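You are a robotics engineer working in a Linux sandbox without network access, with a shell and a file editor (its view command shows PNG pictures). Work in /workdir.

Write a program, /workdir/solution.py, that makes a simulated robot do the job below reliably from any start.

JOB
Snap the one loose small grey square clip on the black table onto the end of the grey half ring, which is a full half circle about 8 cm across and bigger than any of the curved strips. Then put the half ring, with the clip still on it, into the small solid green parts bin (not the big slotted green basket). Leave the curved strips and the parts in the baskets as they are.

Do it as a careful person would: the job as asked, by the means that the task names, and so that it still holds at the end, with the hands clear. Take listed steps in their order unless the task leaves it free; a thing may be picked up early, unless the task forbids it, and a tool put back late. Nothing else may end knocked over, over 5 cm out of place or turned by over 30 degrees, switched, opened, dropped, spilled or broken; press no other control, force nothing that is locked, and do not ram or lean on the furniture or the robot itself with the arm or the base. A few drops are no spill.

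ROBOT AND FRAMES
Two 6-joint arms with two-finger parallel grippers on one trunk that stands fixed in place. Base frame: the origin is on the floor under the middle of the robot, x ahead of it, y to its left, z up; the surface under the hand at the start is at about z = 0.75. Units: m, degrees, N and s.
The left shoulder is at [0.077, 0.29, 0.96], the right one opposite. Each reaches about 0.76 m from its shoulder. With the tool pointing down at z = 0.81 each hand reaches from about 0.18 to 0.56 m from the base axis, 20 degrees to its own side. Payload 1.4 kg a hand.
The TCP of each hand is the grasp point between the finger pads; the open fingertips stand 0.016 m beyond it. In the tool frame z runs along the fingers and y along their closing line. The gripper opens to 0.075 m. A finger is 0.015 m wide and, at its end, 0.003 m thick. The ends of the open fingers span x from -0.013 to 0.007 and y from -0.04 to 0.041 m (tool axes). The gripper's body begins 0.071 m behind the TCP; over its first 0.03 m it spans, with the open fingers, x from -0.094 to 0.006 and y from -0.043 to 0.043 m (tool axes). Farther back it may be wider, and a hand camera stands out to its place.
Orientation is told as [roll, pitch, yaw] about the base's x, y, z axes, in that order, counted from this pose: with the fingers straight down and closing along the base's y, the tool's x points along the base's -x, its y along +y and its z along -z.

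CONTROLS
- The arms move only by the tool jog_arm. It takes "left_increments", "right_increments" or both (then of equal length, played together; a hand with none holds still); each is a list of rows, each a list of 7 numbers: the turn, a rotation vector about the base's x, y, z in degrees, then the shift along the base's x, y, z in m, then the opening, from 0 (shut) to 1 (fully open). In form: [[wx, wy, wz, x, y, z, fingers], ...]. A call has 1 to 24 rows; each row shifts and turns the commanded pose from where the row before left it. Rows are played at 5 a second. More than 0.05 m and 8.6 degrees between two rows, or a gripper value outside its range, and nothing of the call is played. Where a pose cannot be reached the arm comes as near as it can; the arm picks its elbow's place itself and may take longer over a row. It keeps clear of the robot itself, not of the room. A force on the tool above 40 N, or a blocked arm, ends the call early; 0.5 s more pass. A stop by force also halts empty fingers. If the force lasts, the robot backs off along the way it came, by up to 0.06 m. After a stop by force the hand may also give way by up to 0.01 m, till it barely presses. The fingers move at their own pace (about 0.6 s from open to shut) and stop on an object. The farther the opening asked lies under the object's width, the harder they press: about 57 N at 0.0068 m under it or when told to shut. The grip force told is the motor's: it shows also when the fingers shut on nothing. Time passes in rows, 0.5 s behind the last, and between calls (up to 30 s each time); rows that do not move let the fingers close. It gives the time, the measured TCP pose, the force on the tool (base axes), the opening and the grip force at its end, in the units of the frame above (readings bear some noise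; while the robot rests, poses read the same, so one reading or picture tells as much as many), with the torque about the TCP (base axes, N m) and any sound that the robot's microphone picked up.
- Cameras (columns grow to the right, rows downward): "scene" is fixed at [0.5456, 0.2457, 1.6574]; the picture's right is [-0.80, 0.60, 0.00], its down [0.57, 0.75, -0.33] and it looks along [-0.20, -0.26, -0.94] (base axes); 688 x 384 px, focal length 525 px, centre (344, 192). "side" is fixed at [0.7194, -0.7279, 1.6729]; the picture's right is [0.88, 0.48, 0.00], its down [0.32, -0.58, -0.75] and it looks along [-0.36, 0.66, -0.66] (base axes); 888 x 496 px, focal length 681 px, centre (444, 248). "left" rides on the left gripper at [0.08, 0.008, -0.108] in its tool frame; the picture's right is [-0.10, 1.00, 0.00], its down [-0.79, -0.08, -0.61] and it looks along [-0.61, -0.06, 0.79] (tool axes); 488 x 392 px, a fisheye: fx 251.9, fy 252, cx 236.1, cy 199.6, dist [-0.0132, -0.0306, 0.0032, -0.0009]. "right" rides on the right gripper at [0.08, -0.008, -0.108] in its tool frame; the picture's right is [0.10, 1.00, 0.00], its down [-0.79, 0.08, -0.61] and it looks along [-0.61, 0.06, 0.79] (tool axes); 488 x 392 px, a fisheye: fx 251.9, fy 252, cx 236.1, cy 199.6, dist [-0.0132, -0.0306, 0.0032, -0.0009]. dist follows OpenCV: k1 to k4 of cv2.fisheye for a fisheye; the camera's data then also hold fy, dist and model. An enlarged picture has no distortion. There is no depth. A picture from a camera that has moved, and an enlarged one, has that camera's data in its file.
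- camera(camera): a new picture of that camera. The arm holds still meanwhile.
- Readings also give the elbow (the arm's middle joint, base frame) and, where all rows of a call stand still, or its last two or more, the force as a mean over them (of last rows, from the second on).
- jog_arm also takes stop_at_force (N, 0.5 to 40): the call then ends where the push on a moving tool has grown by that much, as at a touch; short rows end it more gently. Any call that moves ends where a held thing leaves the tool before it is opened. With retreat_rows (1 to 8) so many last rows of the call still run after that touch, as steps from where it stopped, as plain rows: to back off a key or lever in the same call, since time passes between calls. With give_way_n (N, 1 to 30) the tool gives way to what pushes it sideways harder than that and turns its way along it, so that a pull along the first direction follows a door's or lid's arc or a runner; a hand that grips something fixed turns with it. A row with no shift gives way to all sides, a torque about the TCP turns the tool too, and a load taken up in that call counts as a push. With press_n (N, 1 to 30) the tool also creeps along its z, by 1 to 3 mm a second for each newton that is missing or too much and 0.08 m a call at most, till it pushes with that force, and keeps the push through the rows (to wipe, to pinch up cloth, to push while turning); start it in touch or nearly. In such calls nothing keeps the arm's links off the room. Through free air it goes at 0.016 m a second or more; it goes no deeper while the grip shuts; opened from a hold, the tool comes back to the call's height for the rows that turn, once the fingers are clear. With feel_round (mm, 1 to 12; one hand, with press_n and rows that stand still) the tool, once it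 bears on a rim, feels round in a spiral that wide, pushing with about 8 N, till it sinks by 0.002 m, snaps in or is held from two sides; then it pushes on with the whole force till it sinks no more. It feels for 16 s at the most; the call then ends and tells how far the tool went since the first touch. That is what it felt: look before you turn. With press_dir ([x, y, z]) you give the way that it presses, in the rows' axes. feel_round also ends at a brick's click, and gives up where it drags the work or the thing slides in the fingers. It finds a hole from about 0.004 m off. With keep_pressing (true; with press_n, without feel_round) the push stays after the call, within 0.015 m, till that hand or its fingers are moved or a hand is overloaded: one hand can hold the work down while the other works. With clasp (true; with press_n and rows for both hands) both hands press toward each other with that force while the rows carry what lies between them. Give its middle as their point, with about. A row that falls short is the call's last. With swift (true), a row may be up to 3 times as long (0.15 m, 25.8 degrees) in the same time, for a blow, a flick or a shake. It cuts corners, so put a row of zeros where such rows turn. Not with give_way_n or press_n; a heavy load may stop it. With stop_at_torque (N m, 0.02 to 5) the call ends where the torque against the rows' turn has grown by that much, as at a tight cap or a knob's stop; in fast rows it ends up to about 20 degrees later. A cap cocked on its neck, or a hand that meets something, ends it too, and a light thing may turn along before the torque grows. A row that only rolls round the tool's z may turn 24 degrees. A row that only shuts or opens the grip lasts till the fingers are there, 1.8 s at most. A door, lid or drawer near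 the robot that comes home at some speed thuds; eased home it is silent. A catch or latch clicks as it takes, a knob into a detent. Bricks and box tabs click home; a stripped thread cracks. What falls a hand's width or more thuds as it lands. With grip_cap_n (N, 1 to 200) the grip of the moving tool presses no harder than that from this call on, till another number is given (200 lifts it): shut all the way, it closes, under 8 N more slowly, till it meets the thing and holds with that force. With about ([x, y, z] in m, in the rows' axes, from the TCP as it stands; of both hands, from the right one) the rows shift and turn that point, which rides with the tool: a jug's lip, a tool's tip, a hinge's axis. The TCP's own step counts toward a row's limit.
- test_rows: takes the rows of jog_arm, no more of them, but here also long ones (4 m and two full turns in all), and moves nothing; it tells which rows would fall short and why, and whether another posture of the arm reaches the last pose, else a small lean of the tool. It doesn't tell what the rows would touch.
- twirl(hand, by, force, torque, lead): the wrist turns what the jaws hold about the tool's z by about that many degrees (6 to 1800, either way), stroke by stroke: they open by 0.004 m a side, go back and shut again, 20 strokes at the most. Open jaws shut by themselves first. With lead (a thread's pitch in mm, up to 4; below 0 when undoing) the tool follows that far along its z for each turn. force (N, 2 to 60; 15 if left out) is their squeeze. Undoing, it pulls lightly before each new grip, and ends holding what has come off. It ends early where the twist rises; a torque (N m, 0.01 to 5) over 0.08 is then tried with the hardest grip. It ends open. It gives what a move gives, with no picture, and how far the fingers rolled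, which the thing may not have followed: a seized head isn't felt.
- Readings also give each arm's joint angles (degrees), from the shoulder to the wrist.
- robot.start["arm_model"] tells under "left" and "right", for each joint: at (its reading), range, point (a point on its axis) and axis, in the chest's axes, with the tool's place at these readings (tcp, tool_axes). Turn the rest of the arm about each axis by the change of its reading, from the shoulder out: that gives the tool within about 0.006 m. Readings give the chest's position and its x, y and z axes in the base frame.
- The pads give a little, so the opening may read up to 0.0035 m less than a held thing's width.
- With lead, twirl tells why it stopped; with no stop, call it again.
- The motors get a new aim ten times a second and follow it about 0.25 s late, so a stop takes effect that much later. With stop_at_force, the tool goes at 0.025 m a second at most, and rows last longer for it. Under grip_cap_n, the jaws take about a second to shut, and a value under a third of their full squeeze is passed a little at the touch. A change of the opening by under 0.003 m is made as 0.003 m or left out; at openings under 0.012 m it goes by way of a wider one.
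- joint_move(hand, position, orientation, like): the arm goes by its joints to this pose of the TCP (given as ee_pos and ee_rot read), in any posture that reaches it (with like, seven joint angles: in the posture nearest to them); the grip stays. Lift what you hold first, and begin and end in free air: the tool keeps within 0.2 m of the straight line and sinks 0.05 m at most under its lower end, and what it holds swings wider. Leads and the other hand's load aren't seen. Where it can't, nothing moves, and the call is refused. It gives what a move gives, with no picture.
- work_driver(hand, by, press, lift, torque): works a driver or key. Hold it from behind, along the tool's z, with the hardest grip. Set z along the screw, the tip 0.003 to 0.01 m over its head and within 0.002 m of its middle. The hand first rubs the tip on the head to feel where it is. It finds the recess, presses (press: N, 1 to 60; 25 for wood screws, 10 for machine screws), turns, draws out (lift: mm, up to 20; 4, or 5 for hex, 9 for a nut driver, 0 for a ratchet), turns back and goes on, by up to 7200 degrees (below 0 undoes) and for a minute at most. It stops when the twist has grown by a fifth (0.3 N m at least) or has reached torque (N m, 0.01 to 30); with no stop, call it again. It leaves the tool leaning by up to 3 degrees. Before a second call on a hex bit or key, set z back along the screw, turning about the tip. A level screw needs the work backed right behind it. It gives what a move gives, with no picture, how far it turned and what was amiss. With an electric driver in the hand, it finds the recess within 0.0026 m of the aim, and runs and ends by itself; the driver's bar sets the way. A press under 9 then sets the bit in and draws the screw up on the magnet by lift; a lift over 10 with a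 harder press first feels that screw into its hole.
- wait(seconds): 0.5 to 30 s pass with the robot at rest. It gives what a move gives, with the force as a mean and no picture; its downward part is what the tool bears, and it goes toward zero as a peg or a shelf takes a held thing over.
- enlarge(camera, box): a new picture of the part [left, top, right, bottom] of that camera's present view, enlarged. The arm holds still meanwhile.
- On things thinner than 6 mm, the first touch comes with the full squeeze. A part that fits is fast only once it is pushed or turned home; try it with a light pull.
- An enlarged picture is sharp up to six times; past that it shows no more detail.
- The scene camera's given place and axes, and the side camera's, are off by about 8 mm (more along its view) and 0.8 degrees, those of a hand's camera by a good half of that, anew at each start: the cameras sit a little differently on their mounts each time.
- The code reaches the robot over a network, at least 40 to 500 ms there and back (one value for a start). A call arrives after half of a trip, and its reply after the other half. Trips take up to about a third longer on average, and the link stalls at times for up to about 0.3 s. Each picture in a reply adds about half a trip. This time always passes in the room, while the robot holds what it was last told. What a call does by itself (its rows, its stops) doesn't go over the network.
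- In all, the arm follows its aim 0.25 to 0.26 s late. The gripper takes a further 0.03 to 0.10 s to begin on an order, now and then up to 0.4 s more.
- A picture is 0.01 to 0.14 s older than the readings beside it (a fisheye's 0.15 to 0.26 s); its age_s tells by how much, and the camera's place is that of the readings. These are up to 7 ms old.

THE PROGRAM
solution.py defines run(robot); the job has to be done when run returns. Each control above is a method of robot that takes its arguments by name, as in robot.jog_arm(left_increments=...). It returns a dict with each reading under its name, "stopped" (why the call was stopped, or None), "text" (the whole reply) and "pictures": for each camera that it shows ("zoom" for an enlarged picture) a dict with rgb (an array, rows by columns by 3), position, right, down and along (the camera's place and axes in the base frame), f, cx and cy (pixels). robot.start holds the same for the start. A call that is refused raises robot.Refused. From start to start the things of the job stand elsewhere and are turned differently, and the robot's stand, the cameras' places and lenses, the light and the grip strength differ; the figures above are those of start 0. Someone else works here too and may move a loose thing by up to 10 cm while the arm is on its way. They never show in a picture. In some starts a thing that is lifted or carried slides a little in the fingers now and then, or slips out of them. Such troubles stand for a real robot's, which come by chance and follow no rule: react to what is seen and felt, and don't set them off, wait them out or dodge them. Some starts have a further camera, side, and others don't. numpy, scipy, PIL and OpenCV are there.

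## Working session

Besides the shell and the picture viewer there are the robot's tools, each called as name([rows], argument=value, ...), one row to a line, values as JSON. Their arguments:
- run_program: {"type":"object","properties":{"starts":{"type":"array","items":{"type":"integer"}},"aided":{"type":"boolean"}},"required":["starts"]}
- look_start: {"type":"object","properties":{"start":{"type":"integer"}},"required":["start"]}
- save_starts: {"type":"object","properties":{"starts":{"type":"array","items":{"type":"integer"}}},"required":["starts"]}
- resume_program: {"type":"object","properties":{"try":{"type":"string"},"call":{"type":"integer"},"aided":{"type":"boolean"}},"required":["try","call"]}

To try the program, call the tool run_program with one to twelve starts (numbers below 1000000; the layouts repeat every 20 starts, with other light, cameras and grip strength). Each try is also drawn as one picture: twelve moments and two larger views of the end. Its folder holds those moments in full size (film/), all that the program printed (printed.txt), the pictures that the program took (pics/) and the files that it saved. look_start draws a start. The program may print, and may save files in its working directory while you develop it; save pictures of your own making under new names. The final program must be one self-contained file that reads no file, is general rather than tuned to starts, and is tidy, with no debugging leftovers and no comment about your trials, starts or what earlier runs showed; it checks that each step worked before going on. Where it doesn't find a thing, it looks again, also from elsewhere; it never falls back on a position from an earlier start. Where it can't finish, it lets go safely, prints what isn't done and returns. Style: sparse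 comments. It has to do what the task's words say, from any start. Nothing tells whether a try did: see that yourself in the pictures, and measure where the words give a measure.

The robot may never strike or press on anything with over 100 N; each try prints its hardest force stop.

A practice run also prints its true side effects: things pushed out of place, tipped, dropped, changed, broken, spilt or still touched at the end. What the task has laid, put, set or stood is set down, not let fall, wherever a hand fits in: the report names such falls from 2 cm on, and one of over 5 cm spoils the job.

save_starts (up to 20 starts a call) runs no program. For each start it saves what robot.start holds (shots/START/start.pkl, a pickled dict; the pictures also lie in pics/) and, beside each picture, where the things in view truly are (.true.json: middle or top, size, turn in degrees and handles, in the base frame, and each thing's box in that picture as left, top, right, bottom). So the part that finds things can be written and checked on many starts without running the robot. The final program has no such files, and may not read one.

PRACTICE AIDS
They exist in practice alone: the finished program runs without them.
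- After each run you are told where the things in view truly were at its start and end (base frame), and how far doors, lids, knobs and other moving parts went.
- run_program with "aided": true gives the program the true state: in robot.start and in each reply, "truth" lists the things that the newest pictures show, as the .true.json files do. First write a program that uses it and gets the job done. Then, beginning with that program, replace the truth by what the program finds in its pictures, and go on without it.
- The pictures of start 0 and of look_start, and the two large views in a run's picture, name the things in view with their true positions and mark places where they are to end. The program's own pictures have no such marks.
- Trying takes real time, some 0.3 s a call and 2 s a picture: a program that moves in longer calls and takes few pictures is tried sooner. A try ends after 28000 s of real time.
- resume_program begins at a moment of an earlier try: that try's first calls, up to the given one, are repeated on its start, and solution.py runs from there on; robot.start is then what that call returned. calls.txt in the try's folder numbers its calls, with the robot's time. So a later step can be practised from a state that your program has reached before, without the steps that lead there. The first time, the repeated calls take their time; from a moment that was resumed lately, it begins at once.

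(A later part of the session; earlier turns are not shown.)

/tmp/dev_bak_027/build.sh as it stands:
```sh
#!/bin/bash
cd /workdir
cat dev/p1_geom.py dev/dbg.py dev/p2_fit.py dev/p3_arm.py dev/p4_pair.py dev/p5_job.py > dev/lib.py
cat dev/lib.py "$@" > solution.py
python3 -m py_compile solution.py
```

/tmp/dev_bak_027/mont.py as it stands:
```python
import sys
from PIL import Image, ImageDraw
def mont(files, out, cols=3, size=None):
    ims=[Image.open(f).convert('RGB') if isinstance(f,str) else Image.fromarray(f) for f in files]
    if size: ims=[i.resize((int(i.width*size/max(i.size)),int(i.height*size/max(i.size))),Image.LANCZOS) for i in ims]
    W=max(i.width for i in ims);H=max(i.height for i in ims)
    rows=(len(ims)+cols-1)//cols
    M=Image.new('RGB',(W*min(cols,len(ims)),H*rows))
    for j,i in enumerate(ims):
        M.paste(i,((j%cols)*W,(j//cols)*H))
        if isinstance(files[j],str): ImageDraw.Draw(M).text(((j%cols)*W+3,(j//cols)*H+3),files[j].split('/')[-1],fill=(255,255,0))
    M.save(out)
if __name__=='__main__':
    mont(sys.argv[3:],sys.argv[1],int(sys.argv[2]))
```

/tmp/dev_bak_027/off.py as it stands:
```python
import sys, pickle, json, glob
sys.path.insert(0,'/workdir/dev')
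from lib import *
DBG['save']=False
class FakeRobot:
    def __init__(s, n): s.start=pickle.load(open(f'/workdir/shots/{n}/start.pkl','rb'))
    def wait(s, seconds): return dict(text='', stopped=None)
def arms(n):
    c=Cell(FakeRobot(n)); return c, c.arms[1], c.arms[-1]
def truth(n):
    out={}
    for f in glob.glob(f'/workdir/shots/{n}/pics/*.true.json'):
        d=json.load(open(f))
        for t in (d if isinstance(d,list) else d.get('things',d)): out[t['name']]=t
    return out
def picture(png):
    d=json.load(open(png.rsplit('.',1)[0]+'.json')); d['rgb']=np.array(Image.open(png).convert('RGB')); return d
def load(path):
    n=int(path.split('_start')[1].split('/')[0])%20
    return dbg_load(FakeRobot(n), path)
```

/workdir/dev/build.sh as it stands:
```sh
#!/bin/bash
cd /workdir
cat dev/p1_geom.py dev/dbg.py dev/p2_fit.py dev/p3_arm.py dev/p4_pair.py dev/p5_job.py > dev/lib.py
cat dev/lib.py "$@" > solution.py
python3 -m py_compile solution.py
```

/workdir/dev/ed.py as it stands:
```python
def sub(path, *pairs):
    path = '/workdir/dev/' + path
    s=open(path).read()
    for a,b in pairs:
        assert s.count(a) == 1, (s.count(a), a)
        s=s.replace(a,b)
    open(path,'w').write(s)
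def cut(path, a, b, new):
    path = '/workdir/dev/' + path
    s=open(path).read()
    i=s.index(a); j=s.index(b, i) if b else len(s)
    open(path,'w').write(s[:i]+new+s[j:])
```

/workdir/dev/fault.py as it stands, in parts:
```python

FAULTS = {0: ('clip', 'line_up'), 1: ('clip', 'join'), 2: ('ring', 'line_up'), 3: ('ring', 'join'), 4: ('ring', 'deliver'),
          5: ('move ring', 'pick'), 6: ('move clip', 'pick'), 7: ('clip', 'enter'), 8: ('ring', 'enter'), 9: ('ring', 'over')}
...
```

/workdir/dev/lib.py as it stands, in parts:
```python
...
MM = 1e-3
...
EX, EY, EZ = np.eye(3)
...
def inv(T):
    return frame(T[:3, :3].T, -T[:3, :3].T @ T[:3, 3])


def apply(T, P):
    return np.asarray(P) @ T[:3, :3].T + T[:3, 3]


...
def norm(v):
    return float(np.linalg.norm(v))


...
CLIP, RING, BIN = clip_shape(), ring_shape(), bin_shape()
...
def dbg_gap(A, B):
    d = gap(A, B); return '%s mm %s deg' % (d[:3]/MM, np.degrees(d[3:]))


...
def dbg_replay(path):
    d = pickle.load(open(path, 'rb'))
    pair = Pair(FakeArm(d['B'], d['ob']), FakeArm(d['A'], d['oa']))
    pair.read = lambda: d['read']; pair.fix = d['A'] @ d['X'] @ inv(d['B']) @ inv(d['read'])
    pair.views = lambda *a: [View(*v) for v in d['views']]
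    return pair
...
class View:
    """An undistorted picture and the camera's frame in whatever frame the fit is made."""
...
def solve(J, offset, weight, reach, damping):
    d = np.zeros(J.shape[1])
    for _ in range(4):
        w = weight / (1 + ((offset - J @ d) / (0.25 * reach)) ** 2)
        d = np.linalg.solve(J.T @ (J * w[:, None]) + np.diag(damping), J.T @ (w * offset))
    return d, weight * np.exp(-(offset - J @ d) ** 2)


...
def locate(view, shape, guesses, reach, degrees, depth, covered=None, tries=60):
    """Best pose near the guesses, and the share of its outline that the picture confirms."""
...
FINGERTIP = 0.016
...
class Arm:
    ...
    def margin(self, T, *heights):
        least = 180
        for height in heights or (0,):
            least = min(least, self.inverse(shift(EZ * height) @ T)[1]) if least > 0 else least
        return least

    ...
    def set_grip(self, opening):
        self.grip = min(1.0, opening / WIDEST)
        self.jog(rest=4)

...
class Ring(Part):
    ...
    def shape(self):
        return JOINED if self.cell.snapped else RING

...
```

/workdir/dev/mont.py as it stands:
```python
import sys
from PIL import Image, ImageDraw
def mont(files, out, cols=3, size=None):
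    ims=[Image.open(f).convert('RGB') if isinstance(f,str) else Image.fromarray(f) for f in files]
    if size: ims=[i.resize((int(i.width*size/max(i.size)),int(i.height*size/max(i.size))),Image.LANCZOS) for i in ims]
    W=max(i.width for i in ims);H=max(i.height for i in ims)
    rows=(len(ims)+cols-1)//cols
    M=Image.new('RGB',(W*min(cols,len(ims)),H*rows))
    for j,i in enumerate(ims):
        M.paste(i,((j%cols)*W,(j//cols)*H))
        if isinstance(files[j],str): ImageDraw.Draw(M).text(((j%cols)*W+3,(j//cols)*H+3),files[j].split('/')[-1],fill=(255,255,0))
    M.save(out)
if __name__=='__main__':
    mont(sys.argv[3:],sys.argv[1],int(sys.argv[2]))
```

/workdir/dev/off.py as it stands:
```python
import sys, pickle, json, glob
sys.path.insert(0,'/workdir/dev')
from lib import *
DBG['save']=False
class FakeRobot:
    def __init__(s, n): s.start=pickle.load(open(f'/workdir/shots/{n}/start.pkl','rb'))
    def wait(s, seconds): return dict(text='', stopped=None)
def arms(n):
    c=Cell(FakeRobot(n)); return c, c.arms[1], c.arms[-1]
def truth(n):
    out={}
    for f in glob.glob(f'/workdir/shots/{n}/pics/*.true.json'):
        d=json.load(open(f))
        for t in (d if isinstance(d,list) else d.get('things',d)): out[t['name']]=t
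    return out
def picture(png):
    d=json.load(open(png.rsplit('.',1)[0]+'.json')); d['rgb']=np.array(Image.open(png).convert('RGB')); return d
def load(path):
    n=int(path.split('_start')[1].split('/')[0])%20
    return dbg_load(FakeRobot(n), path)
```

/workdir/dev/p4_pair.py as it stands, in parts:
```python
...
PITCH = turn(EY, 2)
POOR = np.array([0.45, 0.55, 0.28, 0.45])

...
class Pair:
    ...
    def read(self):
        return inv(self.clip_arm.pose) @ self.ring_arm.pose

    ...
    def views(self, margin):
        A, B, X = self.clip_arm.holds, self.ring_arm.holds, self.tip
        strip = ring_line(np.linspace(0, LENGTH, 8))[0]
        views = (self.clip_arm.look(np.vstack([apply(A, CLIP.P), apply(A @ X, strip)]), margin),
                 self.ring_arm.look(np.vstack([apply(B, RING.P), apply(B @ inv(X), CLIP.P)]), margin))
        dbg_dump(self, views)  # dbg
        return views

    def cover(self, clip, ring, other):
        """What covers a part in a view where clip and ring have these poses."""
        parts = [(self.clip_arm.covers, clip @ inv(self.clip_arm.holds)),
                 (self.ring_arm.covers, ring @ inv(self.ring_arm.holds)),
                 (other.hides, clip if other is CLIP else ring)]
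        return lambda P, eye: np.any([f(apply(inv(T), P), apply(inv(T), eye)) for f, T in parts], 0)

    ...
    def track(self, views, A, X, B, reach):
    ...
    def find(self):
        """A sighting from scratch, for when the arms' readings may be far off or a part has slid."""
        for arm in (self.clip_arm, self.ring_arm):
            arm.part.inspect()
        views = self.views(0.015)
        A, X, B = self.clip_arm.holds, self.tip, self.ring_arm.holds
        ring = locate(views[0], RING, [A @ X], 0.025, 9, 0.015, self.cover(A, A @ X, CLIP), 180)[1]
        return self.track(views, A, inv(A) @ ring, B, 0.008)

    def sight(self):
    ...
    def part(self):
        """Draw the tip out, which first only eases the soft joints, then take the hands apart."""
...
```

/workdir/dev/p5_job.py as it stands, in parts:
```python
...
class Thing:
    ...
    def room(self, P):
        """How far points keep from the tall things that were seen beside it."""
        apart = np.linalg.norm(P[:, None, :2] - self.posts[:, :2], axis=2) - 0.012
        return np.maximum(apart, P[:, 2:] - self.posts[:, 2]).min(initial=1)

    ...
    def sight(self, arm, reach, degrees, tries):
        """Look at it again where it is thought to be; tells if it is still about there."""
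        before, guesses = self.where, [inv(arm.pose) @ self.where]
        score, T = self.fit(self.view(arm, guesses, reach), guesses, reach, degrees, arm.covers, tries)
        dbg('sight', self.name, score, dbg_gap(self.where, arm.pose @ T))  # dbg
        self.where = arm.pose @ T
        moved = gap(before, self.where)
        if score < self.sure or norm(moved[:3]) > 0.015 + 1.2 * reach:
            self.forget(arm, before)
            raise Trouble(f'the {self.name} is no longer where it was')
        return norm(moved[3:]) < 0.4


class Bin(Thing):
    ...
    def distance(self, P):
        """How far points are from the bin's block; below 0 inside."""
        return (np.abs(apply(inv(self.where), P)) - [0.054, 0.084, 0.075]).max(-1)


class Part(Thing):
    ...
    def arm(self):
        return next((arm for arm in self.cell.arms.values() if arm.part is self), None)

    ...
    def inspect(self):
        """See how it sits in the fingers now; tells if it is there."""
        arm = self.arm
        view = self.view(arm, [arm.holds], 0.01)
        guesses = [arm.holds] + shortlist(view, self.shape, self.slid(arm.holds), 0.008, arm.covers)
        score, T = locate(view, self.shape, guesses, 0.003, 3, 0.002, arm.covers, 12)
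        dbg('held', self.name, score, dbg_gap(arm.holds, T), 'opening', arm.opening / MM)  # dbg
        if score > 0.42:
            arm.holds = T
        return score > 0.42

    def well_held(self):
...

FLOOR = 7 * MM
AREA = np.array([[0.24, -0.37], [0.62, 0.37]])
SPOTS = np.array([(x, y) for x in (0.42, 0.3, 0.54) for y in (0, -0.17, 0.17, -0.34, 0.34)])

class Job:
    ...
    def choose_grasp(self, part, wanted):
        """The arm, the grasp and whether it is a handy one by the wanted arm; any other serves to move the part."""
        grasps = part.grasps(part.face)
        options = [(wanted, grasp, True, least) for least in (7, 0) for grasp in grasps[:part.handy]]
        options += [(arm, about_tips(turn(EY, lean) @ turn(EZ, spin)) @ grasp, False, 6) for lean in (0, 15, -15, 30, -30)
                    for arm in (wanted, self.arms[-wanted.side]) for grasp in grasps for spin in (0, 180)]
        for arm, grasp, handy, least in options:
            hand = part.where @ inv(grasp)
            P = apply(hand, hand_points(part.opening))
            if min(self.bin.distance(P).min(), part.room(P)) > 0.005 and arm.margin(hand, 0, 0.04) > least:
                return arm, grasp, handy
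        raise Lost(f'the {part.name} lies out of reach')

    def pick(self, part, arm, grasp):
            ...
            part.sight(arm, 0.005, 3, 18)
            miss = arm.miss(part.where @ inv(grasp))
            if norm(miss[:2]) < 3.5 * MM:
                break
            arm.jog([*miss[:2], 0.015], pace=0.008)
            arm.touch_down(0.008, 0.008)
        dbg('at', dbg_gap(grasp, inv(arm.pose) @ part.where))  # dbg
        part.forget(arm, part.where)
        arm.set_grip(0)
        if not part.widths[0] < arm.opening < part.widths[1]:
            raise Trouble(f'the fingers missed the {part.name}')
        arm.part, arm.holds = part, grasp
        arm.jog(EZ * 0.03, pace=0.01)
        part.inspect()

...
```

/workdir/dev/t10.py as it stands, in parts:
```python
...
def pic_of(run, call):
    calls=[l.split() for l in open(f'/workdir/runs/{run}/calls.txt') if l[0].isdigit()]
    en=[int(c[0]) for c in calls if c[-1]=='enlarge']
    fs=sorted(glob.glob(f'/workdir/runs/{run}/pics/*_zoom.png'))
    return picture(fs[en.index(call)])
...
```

View /tmp/m.png

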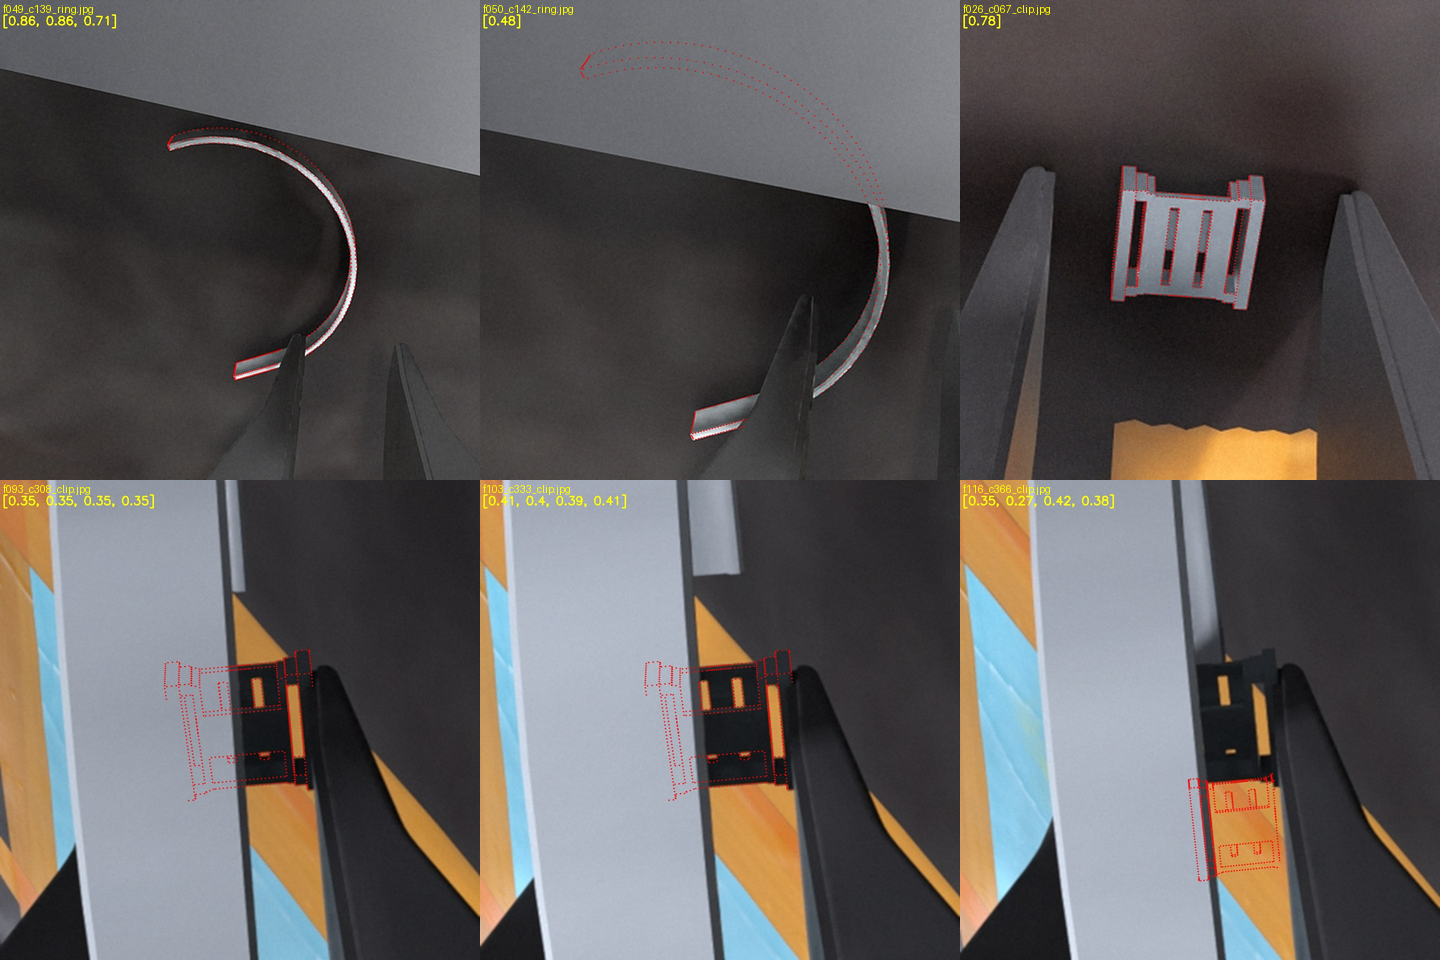

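View /tmp/m2.png

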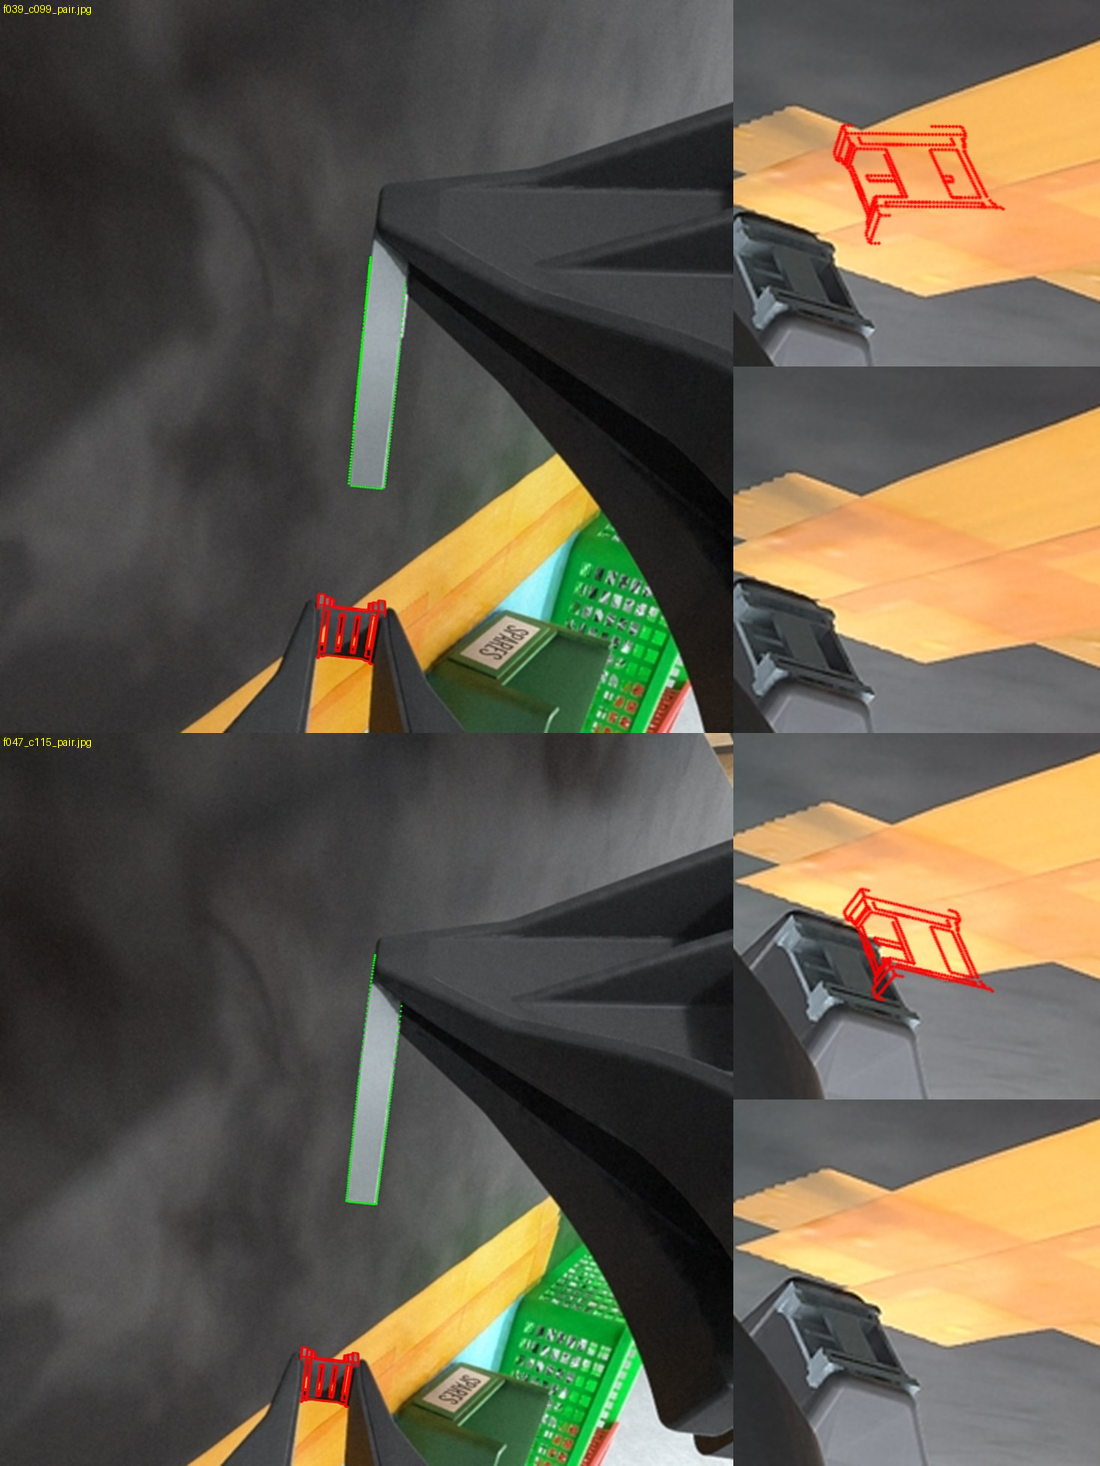

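```bash
cd /workdir/dev; cat > /tmp/e.py <<'E'
import sys; sys.path.insert(0,'/workdir/dev')
from ed import *
sub('p4_pair.py',
("""        return self.track(views, A, inv(A) @ ring, B, 0.008)
""", """        clip = locate(views[1], CLIP, [B @ inv(X)], 0.03, 9, 0.02, self.cover(B @ inv(X), B, RING), 180)[1]
        return max((self.track(views, A, guess, B, reach) for guess, reach in
                    ((inv(A) @ ring, 0.008), (inv(clip) @ B, 0.008), (X, 0.025))), key=lambda f: f[0].sum())
"""))
E
python3 /tmp/e.py; ./build.sh
cat > t26.py <<'E'
from off import *
import time, lib
lib.dbg_pair=lambda *a: None
lib.dbg_fit=lambda *a: None
for d in sorted(glob.glob('/workdir/runs/04[067]_*')+glob.glob('/workdir/runs/035_*')):
    log=open(d+'/log.txt').read().split('\n')
    calls=[(int(l[1:].split()[0]),l) for a,l in zip(log,log[1:]) if ' pair ' in l and 'held ring' in a]
    for c,l in calls[:int(sys.argv[1])]:
        pair=dbg_replay(f'{d}/views{c:03d}.pkl'); views=pair.views()
        A,X,B=pair.clip_arm.holds,pair.tip,pair.ring_arm.holds; t=time.time()
        ring = locate(views[0], RING, [A @ X], 0.025, 9, 0.015, pair.cover(A, A @ X, CLIP), 180)[1]
        clip = locate(views[1], CLIP, [B @ inv(X)], 0.03, 9, 0.02, pair.cover(B @ inv(X), B, RING), 180)[1]
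        f=[pair.track(views, A, g, B, r) for g,r in ((inv(A) @ ring, 0.008), (inv(clip) @ B, 0.008), (X, 0.025))]
        b=max(f,key=lambda f:f[0].sum())
        print(os.path.basename(d),c,np.array([x[0].sum() for x in f]),b[0],dbg_gap(X,b[2]),round(time.time()-t,1), 'POOR' if (b[0]<POOR).any() else '',flush=True)
E
python3 t26.py 3
```

```text
035_start20 85 [3.01 3.   2.34] [0.67 0.9  0.64 0.8 ] [-2.24  1.48 -3.5 ] mm [-0.27 -7.58 -5.67] deg 1.3 
035_start21 79 [2.75 2.99 2.14] [0.73 0.93 0.66 0.67] [  3.93   2.27 -10.12] mm [-3.33  4.72  9.42] deg 1.3 
035_start22 86 [2.71 1.85 2.65] [0.64 0.9  0.45 0.71] [ 0.45 -3.56 -1.08] mm [-1.6   1.39  0.95] deg 1.3 
035_start23 113 [2.87 2.87 2.46] [0.76 0.8  0.56 0.75] [  2.59  -9.7  -10.78] mm [-3.13 -0.41 -1.02] deg 1.3 
035_start24 92 [3.17 3.17 3.17] [0.79 0.87 0.78 0.73] [-5.31  3.52 -6.33] mm [-1.18 -0.65 -2.44] deg 1.3 
035_start25 94 [3.13 3.16 3.07] [0.72 0.93 0.72 0.78] [ -4.15  -1.07 -21.64] mm [-5.75 -2.4   2.97] deg 1.3 
035_start26 101 [2.84 2.75 2.12] [0.71 0.87 0.51 0.75] [-6.66 -0.42 -8.44] mm [ 0.43 -0.59 -7.69] deg 1.3 
035_start27 91 [2.77 2.48 2.07] [0.55 0.88 0.54 0.8 ] [ 8.71 -8.61 16.26] mm [-1.98  3.8   0.74] deg 1.3 
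035_start27 123 [2.27 1.71 2.35] [0.53 0.73 0.37 0.72] [0.29 0.4  0.38] mm [-0.42  1.19 -0.01] deg 1.1 
035_start28 98 [3.07 3.07 3.06] [0.74 0.91 0.69 0.73] [ 1.55 -5.76 -3.99] mm [-4.24  0.86 -0.97] deg 1.2 
035_start28 126 [3.13 3.13 3.14] [0.78 0.97 0.63 0.76] [-1.23 -1.43 -1.16] mm [-0.54 -1.31  0.84] deg 1.2 
035_start28 228 [2.96 2.95 2.94] [0.64 0.94 0.65 0.72] [-3.42  1.86 -2.66] mm [ 4.44  2.45 -0.19] deg 1.3 
035_start31 104 [2.88 2.02 2.64] [0.65 0.86 0.61 0.77] [-1.33  0.    0.72] mm [ 0.23 -4.96 -3.68] deg 1.2 
040_start21 83 [2.58 2.98 2.11] [0.68 0.92 0.63 0.74] [ 4.39  2.54 -9.5 ] mm [-2.4   4.09  8.82] deg 1.2 
040_start21 91 [3.05 3.05 3.06] [0.74 0.88 0.68 0.76] [1.63 0.1  1.17] mm [-4.66 -2.55  1.4 ] deg 1.2 
040_start21 107 [3.09 3.09 3.09] [0.72 0.91 0.71 0.74] [ 0.   -0.28  0.19] mm [-0.48 -0.74  0.27] deg 1.2 
040_start28 88 [3.01 3.02 3.01] [0.76 0.93 0.57 0.76] [ 2.   -4.68 -3.3 ] mm [-3.97  0.9  -1.57] deg 1.2 
040_start29 79 [3.09 3.09 3.01] [0.79 0.95 0.59 0.75] [  0.17  -3.16 -12.46] mm [-3.56 -2.55  1.93] deg 1.2 
040_start30 98 [3.01 3.13 2.94] [0.68 0.96 0.67 0.82] [ 3.55 -5.36 -4.45] mm [-4.56 -1.34  3.91] deg 1.1 
040_start32 92 [2.86 2.85 2.65] [0.66 0.88 0.57 0.75] [ 1.88 -2.27  3.31] mm [2.72 1.91 2.79] deg 1.2 
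040_start33 87 [2.67 2.67 2.17] [0.54 0.8  0.58 0.75] [-4.58 -0.42  1.95] mm [ 1.66 -1.89 -5.47] deg 1.3 
040_start34 86 [2.45 1.75 2.54] [0.46 0.85 0.51 0.71] [-4.23  3.13 -1.94] mm [-2.37 -0.71  1.87] deg 1.2 
040_start34 94 [2.21 2.52 2.55] [0.38 0.9  0.57 0.71] [-2.69  3.16 -2.21] mm [-3.16 -0.98  2.3 ] deg 1.2 POOR
040_start34 101 [2.51 2.65 2.56] [0.51 0.88 0.55 0.71] [-2.77  3.24 -2.47] mm [-3.24 -0.57  2.5 ] deg 1.2 
040_start35 82 [2.54 3.04 3.03] [0.72 0.92 0.68 0.72] [ -4.31   2.5  -10.04] mm [-1.97  1.35  1.73] deg 1.3 
040_start36 101 [2.7  2.91 1.74] [0.68 0.87 0.65 0.71] [-1.99  4.56 16.65] mm [2.75 1.66 0.26] deg 1.3 
040_start36 133 [2.8  2.81 2.63] [0.69 0.86 0.48 0.78] [ 2.28  0.77 -1.86] mm [ 0.51  0.64 -0.06] deg 1.2 
040_start36 140 [2.73 2.18 2.75] [0.66 0.83 0.47 0.78] [-1.87 -0.2  -1.66] mm [0.03 0.05 0.01] deg 1.2 
040_start37 95 [2.71 2.86 1.92] [0.61 0.96 0.55 0.74] [-0.13  4.37  5.25] mm [0.83 3.   2.57] deg 1.3 
040_start37 128 [2.8  2.82 2.81] [0.62 0.85 0.57 0.78] [ 0.33  0.25 -1.45] mm [-1.1   0.67 -0.15] deg 1.2 
046_start0 128 [2.89 2.89 2.46] [0.68 0.91 0.54 0.76] [-1.72  2.6  -1.3 ] mm [ 1.17 -5.9  -6.46] deg 1.3 
046_start1 118 [2.56 2.98 2.02] [0.7  0.81 0.73 0.75] [ 2.35  3.46 -8.9 ] mm [-2.9   3.01  9.04] deg 1.3 
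046_start1 126 [2.36 3.07 3.13] [0.69 0.89 0.75 0.8 ] [2.3  0.68 1.59] mm [-5.9  -1.64  0.57] deg 1.3 
046_start1 142 [2.84 2.99 1.85] [0.7  0.86 0.76 0.67] [  4.87   1.17 -10.11] mm [-3.58  3.35  9.81] deg 1.3 
047_start3 208 [2.88 3.1  3.09] [0.68 0.9  0.65 0.88] [ -4.51  -1.42 -12.92] mm [ 3.87  1.61 -0.08] deg 1.3 
047_start3 214 [2.91 3.2  3.13] [0.7  0.98 0.63 0.88] [ -4.29  -2.16 -13.57] mm [ 4.24  1.7  -0.29] deg 1.3 
047_start4 88 [2.8  2.81 2.78] [0.64 0.94 0.5  0.73] [-5.41  3.03 -6.28] mm [-1.05 -1.55 -2.96] deg 1.3 
047_start5 99 [2.57 3.15 2.98] [0.71 0.9  0.72 0.83] [ -3.37  -0.81 -21.71] mm [-5.66 -2.68  3.3 ] deg 1.3 
047_start5 107 [2.46 3.11 2.56] [0.7  0.89 0.7  0.83] [ -4.2   -0.86 -22.04] mm [-5.74 -2.42  3.16] deg 1.3 
047_start5 115 [2.59 3.18 2.91] [0.7  0.93 0.73 0.82] [ -2.68   0.53 -20.89] mm [-5.8  -2.75  3.09] deg 1.2 
047_start6 92 [3.07 3.06 1.93] [0.74 0.9  0.67 0.75] [-6.   -1.27 -6.61] mm [ 0.07 -1.28 -7.74] deg 1.3 
047_start7 126 [2.59 1.92 1.94] [0.6  0.91 0.38 0.71] [  9.52 -12.4   15.57] mm [-1.78  3.83  2.21] deg 1.3 
047_start7 182 [2.65 2.07 1.9 ] [0.64 0.87 0.48 0.67] [ 7.92 -9.67 15.97] mm [-2.53  2.96  1.63] deg 1.2 
047_start7 303 [2.68 2.98 2.47] [0.6  0.95 0.5  0.93] [-7.6   7.26 18.88] mm [ 1.72  0.5  -6.66] deg 1.1 
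047_start8 81 [2.9  2.19 1.96] [0.69 0.8  0.59 0.82] [ 1.   -5.09 -3.21] mm [-3.94  0.66 -1.17] deg 1.2 
047_start8 217 [3.05 3.14 2.99] [0.74 0.96 0.64 0.8 ] [-4.41  1.26 -2.16] mm [3.73 2.2  0.63] deg 1.2 
047_start9 83 [3.28 3.29 3.27] [0.75 0.97 0.76 0.81] [  0.76  -2.44 -11.47] mm [-4.1  -1.44  1.9 ] deg 1.1 
```

```bash
cd /workdir/runs; grep -E "pair|held|calib" 040_start34/log.txt | cut -c1-120 | head -40; python3 - <<'E'
import sys,glob; sys.path.insert(0,'/workdir/dev')
from mont import mont
g=lambda r,c,t='': sorted(glob.glob(f'{r}/f*_c{c:03d}_*{t}*.jpg'))[-1]
mont([g('040_start34',91),g('040_start34',94,'pair')],'/tmp/m.png',2,800)
E
```

```text
[3 3] calibrate left 0.866 [-2.48 -2.1   0.82] mm [-0.3   0.29 -0.49] deg
[6 8] calibrate right 0.741 [-4.97  2.61  2.46] mm [-0.1  -0.1  -0.13] deg
[54 74] held ring 0.783 [0.78 0.28 2.31] mm [-0.9   0.97  0.66] deg opening 2.3
[74 101] held clip 0.688 [0.18 0.23 1.52] mm [-0.27  0.08 -0.09] deg opening 13.3
[80 112] held ring 0.727 [-0.1   0.58 -0.15] mm [-0.52 -0.21 -0.36] deg opening 2.1
[83 116] held clip 0.561 [0.05 0.04 0.07] mm [ 0.3  -0.2  -0.14] deg opening 13.3
[84 116] held ring 0.667 [ 0.14 -0.39 -0.  ] mm [ 0.22  0.12 -0.03] deg opening 2.1
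[86 116] pair [0.45 0.87 0.42 0.7 ] X [28.1   2.89  6.38] mm [-2.59  0.57  2.88] deg 
[91 123] held clip 0.496 [0.31 0.06 0.45] mm [-0.06 -0.4   0.01] deg opening 13.3
[92 123] held ring 0.689 [-0.05  0.55  0.01] mm [-0.33 -0.04 -0.23] deg opening 2.1
[94 123] pair [0.36 0.92 0.2  0.72] X [30.71  7.99 10.73] mm [-3.01 13.6   2.19] deg 
[98 129] held clip 0.602 [-0.34 -0.07 -0.49] mm [-0.01  0.39  0.11] deg opening 13.3
[99 129] held ring 0.684 [-0.   -0.01 -0.01] mm [ 0.01 -0.02 -0.04] deg opening 2.1
[101 129] pair [0.5  0.89 0.42 0.71] X [36.03 -1.66  3.15] mm [ 1.07 -1.17  2.44] deg SLID [3.86 0.05]
[106 135] pair [0.63 0.89 0.6  0.69] X [23.86  0.04 -7.34] mm [-3.48  2.19 -0.27] deg SLID [4.47 0.31]
[112 140] pair [0.64 0.84 0.61 0.63] X [12.81  0.4  -5.98] mm [-0.23  2.73 -0.2 ] deg 
[115 143] pair [0.65 0.86 0.6  0.64] X [15.24  0.61 -3.99] mm [-0.41  2.96 -0.59] deg 
[118 146] pair [0.62 0.84 0.61 0.63] X [10.12 -1.08 -3.37] mm [-0.68  2.6  -0.42] deg 
[121 150] pair [0.64 0.86 0.6  0.64] X [ 7.81 -0.3  -3.72] mm [-0.64  2.96 -0.55] deg 
[124 153] pair [0.63 0.85 0.58 0.65] X [10.73 -1.44 -0.85] mm [-0.42  2.87 -0.79] deg 
[127 156] pair [0.62 0.86 0.62 0.64] X [ 9.    1.15 -1.8 ] mm [-0.66  2.58 -0.58] deg 
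[130 159] pair [0.64 0.84 0.6  0.65] X [ 8.82 -1.15 -2.66] mm [-0.73  2.64 -0.58] deg 
[133 163] pair [0.59 0.83 0.6  0.63] X [ 5.79 -0.32  0.17] mm [-0.9   2.59 -1.64] deg 
[136 166] pair [0.61 0.85 0.62 0.63] X [ 9.58 -1.35 -2.61] mm [-0.83  2.37 -0.7 ] deg 
[139 169] pair [0.63 0.85 0.61 0.64] X [10.57  0.06 -1.03] mm [-0.88  2.28 -0.74] deg 
[142 173] pair [0.63 0.85 0.59 0.64] X [ 8.44 -1.32 -3.07] mm [-1.    2.69 -0.84] deg 
[145 176] pair [0.62 0.85 0.63 0.65] X [ 9.5   0.75 -2.4 ] mm [-0.24  2.13 -0.17] deg 
[148 179] pair [0.65 0.85 0.63 0.64] X [ 7.76  0.22 -1.08] mm [-0.22  2.17 -0.31] deg 
[151 182] pair [0.58 0.84 0.55 0.64] X [3.2  0.   0.38] mm [-0.54  1.99 -0.59] deg 
[154 185] pair [0.57 0.83 0.56 0.7 ] X [-2.19 -0.27  0.43] mm [-0.55  1.86 -0.72] deg 
[159 195] held ring 0.648 [-0.01  0.55  0.05] mm [-0.3  -0.01 -0.37] deg opening 2.1
[163 203] held ring 0.734 [-0.12  0.17  0.08] mm [ 0.07 -0.04 -0.1 ] deg opening 2.1
[169 209] held ring 0.691 [-0.04  0.14 -0.  ] mm [-0.02 -0.03  0.  ] deg opening 2.1
[172 216] held ring 0.705 [-0.16  0.31  0.19] mm [ 0.21 -0.27 -0.38] deg opening 2.1
[190 233] held ring 0.695 [ 0.06 -0.11 -0.24] mm [-0.49  0.15  0.35] deg opening 2.1
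```

View /tmp/m.png

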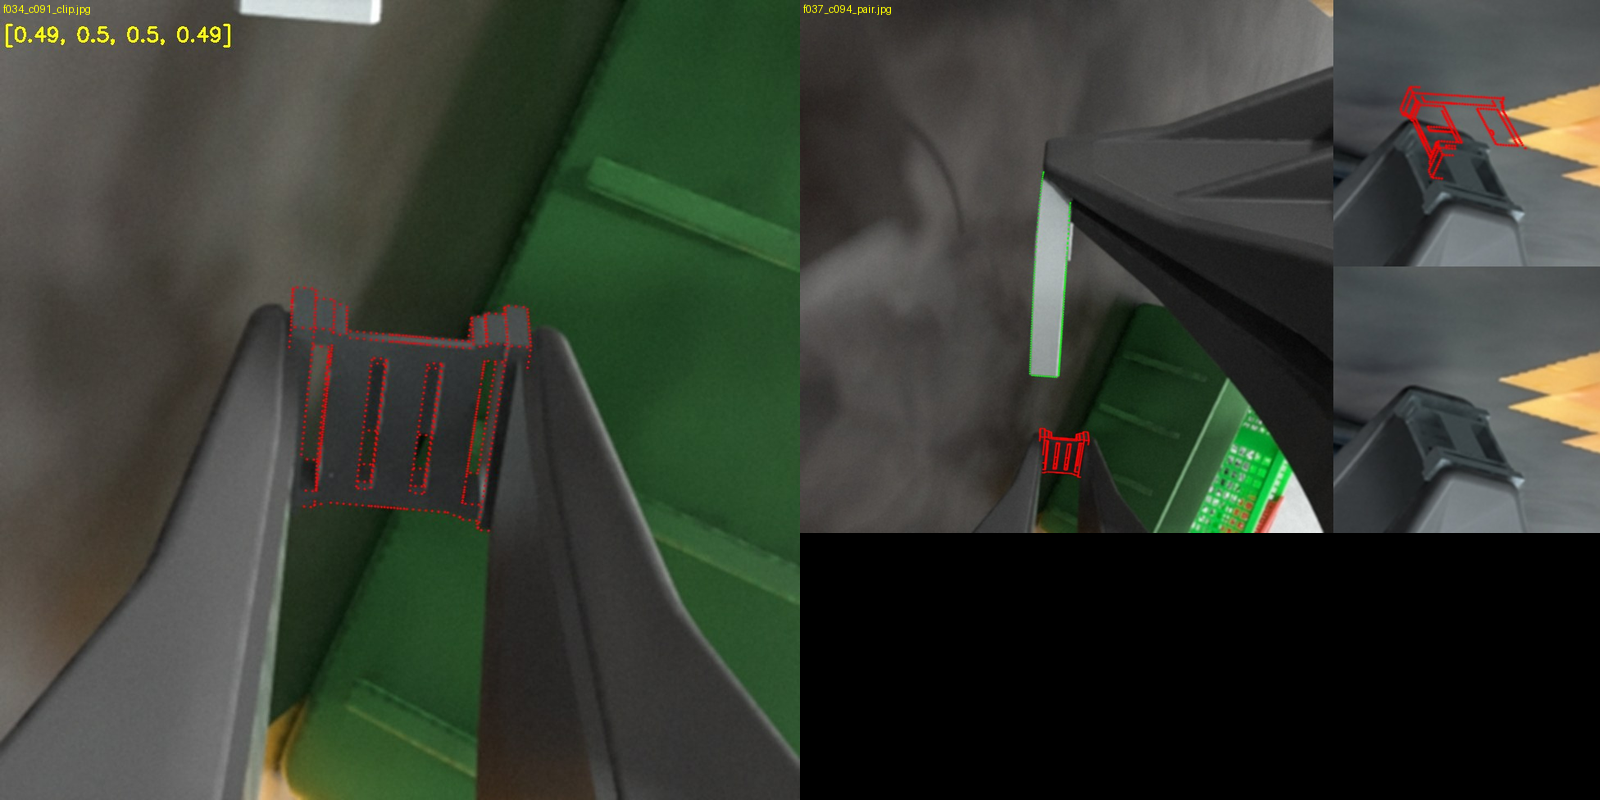

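```bash
cd /workdir/dev; cat > t27.py <<'E'
from t10 import *
planes=[]
for c,pts in ((139,[(0,69),(480,175)]),(142,[(0,129),(480,222)])):
    p=pic_of('047_start2',c); v=View(p); s=p['rgb'].shape[1]/480
    d=[v.T[:3,:3]@np.r_[(np.array(q)*s-v.centre)/v.f,1] for q in pts]
    n=np.cross(*d); n/=norm(n); planes.append((n,n@v.T[:3,3])); print(v.T[:3,3], n)
for y in (-0.1,-0.05,0):
    print(np.linalg.solve([planes[0][0],planes[1][0],EY],[planes[0][1],planes[1][1],y])*1000)
E
python3 t27.py; python3 -c "
from mont import mont
mont(['/workdir/start0/pics/000_side.png'],'/tmp/m.png',1,700)"
```

```text
Traceback (most recent call last):
  File "/workdir/dev/t27.py", line 4, in <module>
    p=pic_of('047_start2',c); v=View(p); s=p['rgb'].shape[1]/480
  File "/workdir/dev/t10.py", line 7, in pic_of
    return picture(fs[en.index(call)])
                      ~~~~~~~~^^^^^^
ValueError: 139 is not in list
```

View /tmp/m.png

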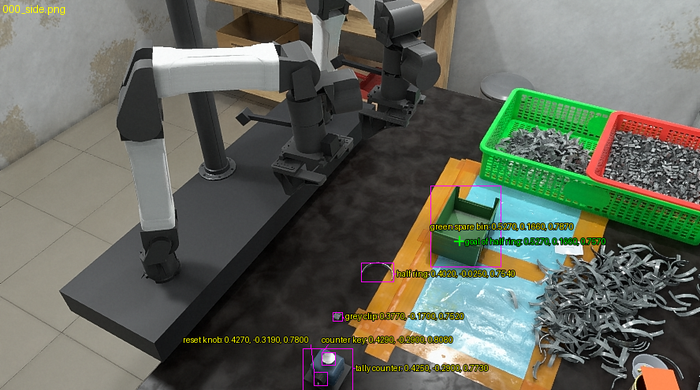

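```bash
cd /workdir/dev; sed -i "s/pic_of('047_start2',c)/pic_of('047_start2',c+1)/" t27.py; cat >> t27.py <<'E'
p=picture('/workdir/start0/pics/000_side.png'); v=View(p); s=888/700
for q in ((80,316),(200,200),(75,337)):
    d=v.T[:3,:3]@np.r_[(np.array(q)*s-v.centre)/v.f,1]
    print([np.round(v.T[:3,3]+d*(z-v.T[2,3])/d[2],3) for z in (0.85,0.88,0.9)])
E
python3 t27.py
```

```text
[ 0.15 -0.04  0.91] [ 0.95 -0.02  0.3 ]
[ 0.14 -0.04  0.89] [ 0.89 -0.02  0.46]
[ 164.9  -100.    849.91]
[165.79 -50.   850.51]
[166.68   0.   851.1 ]
[array([-0.  , -0.44,  0.85]), array([ 0.02, -0.45,  0.88]), array([ 0.04, -0.46,  0.9 ])]
[array([-0.02, -0.09,  0.85]), array([ 0.01, -0.11,  0.88]), array([ 0.02, -0.12,  0.9 ])]
[array([ 0.03, -0.48,  0.85]), array([ 0.05, -0.49,  0.88]), array([ 0.07, -0.49,  0.9 ])]
```

```bash
cd /workdir/dev; cat > /tmp/e.py <<'E'
import sys; sys.path.insert(0,'/workdir/dev')
from ed import *
sub('p4_pair.py', ("POOR = np.array([0.45, 0.55, 0.28, 0.45])", "POOR = np.array([0.35, 0.55, 0.3, 0.45])"))
sub('p5_job.py',
("        if score < self.sure or norm(moved[:3]) > 0.015 + 1.2 * reach:", "        if score < self.sure * (1 if reach > 0.01 else 0.75) or norm(moved[:3]) > 0.015 + 1.2 * reach:"),
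("""        if score > 0.42:
            arm.holds = T
        return score > 0.42
""", """        there = score > 0.42 and np.linalg.norm(apply(T, self.shape.P) - EZ * FINGERTIP, axis=1).min() < 0.012
        if there:
            arm.holds = T
        return there
"""),
("""        for arm, grasp, handy, least in options:
""", """        for edge, (arm, grasp, handy, least) in itertools.product((STAND_EDGE, 0), options):
"""),
("""            if min(self.bin.distance(P).min(), part.room(P)) > 0.005 and arm.margin(hand, 0, 0.04) > least:
""", """            free = min(self.bin.distance(P).min(), part.room(P), P[:, 0].min() - edge)
            if free > 0.005 and arm.margin(hand, 0, 0.04) > least:
"""),
("FLOOR = 7 * MM\n", "FLOOR = 7 * MM\nSTAND_EDGE = 0.175\n"))
E
python3 /tmp/e.py
cat > r.py <<'E'


def run(robot):
    r = robot.start
    print(r['clock'], r['right_ee_pos'], r['right_ee_rot'], r['right_opening'], r['right_contact_force'])
    for k in (0.33, 0.27, 0.22):
        r = robot.jog_arm(right_increments=[[0] * 6 + [k]] * 2)
        print(r['clock'], r['right_ee_pos'], r['right_ee_rot'], r['right_opening'], r['right_finger_force'], r['right_contact_force'])
        robot.enlarge(camera='right', box=[180, 150, 290, 260])
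    for k in (0, 0):
        r = robot.jog_arm(right_increments=[[0] * 6 + [k]] * 2)
        print(r['clock'], r['right_ee_pos'], r['right_ee_rot'], r['right_opening'], r['right_finger_force'], r['right_contact_force'])
        robot.enlarge(camera='right', box=[180, 150, 290, 260])
E
cd ..; dev/build.sh dev/r.py; grep -l "missed" runs/*/log.txt
```

```text
runs/047_start7/log.txt
```

resume_program(try="047_start7", call=67)

```text
start 7: the program ran to its end; ended at 97 s after 10 calls; force stops 0; side effects: half ring is still touched; clip is still touched; picture: runs/048_start7/film.png
truly, at the start (base frame, m): half ring middle [0.452, -0.075, 0.754], turned -103.0 degrees; green spare bin middle [0.539, 0.219, 0.787], turned 53.0 degrees; grey clip middle [0.427, -0.22, 0.752], turned -90.0 degrees; counter key middle [0.479, -0.34, 0.808], slid to -0.0 (shut 0.0, open 0.006); tally counter middle [0.475, -0.34, 0.773], turned -90.0 degrees; reset knob middle [0.477, -0.369, 0.78], turned to -0.0 degrees (shut 0.0, open 360.0)
truly, at the end (base frame, m): half ring middle [0.284, 0.14, 0.872], turned -167.0 degrees; green spare bin middle [0.539, 0.219, 0.787], turned 53.0 degrees; grey clip middle [0.427, -0.222, 0.752], turned -90.0 degrees; tally counter middle [0.475, -0.34, 0.773], turned -90.0 degrees; counter key middle [0.479, -0.34, 0.808], slid to -0.0 (shut 0.0, open 0.006); reset knob middle [0.477, -0.369, 0.78], turned to -0.0 degrees (shut 0.0, open 360.0); small screwdriver middle [0.716, -0.285, 0.757], turned -140.0 degrees; parts scale middle [0.55, -0.518, 0.759], turned -90.0 degrees; curved strip middle [0.732, -0.009, 0.751], turned -147.0 degrees; short curved strip middle [0.817, -0.153, 0.758], turned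 -168.0 degrees; short curved strip middle [0.798, -0.078, 0.751], turned 18.0 degrees; curved strip middle [0.813, -0.125, 0.754], turned -180.0 degrees; curved strip middle [0.794, -0.046, 0.76], turned 150.0 degrees; short curved strip middle [0.815, -0.071, 0.756], turned 74.0 degrees; short curved strip middle [0.804, -0.037, 0.761], turned -109.0 degrees; short curved strip middle [0.837, -0.113, 0.751], turned -5.0 degrees
truly, parts that move: counter key slides from 0 (shut) to 6 (open) mm: -0 at the start, -0 to -0 on the way, -0 at the end; reset knob turns from 0 (shut) to 360 (open) degrees: -0 at the start, -0 to -0 on the way, -0 at the end; parts scale tare button slides from 0 (shut) to 2 (open) mm: -0 at the start, -0 to -0 on the way, -0 at the end
89.8 [0.4256, -0.2193, 0.7654] [4.5, -0.3, -0.8] 0.0294 [-2.0, -0.3, 4.5]
91.0 [0.4255, -0.2201, 0.7653] [4.2, -0.2, -0.8] 0.0246 0.0 [-3.4, -0.2, 5.6]
92.6 [0.4255, -0.2209, 0.7649] [4.0, -0.1, -0.8] 0.0208 1.8 [-3.8, -0.6, 4.9]
94.0 [0.4258, -0.2211, 0.765] [4.0, -0.2, -0.8] 0.017 0.6 [2.9, 0.2, 6.7]
95.6 [0.4257, -0.2215, 0.7652] [4.1, -0.1, -0.8] 0.0135 50.5 [-3.1, -0.6, 5.1]
97.0 [0.4257, -0.2215, 0.7652] [4.1, -0.1, -0.8] 0.0135 50.3 [-2.3, -0.4, 5.6]
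```

```bash
cd /workdir/dev; cat > r.py <<'E'


def run(robot):
    for k in (0,):
        r = robot.jog_arm(right_increments=[[0] * 6 + [k]] * 5)
        print(r['clock'], r['right_ee_pos'], r['right_ee_rot'], r['right_opening'], r['right_finger_force'], r['right_contact_force'])
E
cd ..; dev/build.sh dev/r.py
```

```text
(no output)
```

resume_program(try="047_start7", call=67)

```text
start 7: the program ran to its end; ended at 92 s after 1 calls; force stops 0; side effects: half ring is still touched; clip is still touched; picture: runs/049_start7/film.png
truly, at the start (base frame, m): half ring middle [0.452, -0.075, 0.754], turned -103.0 degrees; green spare bin middle [0.539, 0.219, 0.787], turned 53.0 degrees; grey clip middle [0.427, -0.22, 0.752], turned -90.0 degrees; counter key middle [0.479, -0.34, 0.808], slid to -0.0 (shut 0.0, open 0.006); tally counter middle [0.475, -0.34, 0.773], turned -90.0 degrees; reset knob middle [0.477, -0.369, 0.78], turned to -0.0 degrees (shut 0.0, open 360.0)
truly, at the end (base frame, m): half ring middle [0.284, 0.139, 0.872], turned -167.0 degrees; green spare bin middle [0.539, 0.219, 0.787], turned 53.0 degrees; grey clip middle [0.427, -0.222, 0.752], turned -90.0 degrees; tally counter middle [0.475, -0.34, 0.773], turned -90.0 degrees; counter key middle [0.479, -0.34, 0.808], slid to -0.0 (shut 0.0, open 0.006); reset knob middle [0.477, -0.369, 0.78], turned to -0.0 degrees (shut 0.0, open 360.0); small screwdriver middle [0.716, -0.285, 0.757], turned -140.0 degrees; parts scale middle [0.55, -0.518, 0.759], turned -90.0 degrees; curved strip middle [0.732, -0.009, 0.751], turned -147.0 degrees; short curved strip middle [0.817, -0.153, 0.758], turned -168.0 degrees; short curved strip middle [0.798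, -0.078, 0.751], turned 18.0 degrees; curved strip middle [0.813, -0.125, 0.754], turned -180.0 degrees; curved strip middle [0.794, -0.046, 0.76], turned 150.0 degrees; short curved strip middle [0.815, -0.071, 0.756], turned 74.0 degrees; short curved strip middle [0.804, -0.037, 0.761], turned -109.0 degrees; short curved strip middle [0.837, -0.113, 0.751], turned -5.0 degrees
truly, parts that move: counter key slides from 0 (shut) to 6 (open) mm: -0 at the start, -0 to -0 on the way, -0 at the end; reset knob turns from 0 (shut) to 360 (open) degrees: -0 at the start, -0 to -0 on the way, -0 at the end
91.8 [0.4254, -0.221, 0.7653] [4.1, -0.2, -0.8] 0.0135 50.2 [-3.3, 0.2, 5.2]
```

```bash
cd /workdir/dev; cat > /tmp/e.py <<'E'
import sys; sys.path.insert(0,'/workdir/dev')
from ed import *
sub('p5_job.py',
("""        arm.set_grip(0)
        if not part.widths""", """        arm.set_grip(part.widths[1])
        arm.set_grip(0)
        if not part.widths"""))
E
python3 /tmp/e.py
python3 - <<'E'
s=open('/workdir/dev/fault.py').read()
a=s.index('FAULTS ='); b=s.index('FAULT = ')
s=s[:a]+"""FAULTS = {0: ('clip', 'enter'), 1: ('clip', 'snap'), 2: ('ring', 'line_up'), 3: ('clip', 'line_up'), 4: ('ring', 'snap'),
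          5: ('clip', 'line_up'), 6: ('ring', 'deliver'), 7: ('ring', 'line_up'), 8: ('clip', 'enter'), 9: ('clip', 'line_up')}
"""+s[b:]
open('/workdir/dev/fault.py','w').write(s)
E
cd ..; dev/build.sh dev/fault.py
```

```text
(no output)
```

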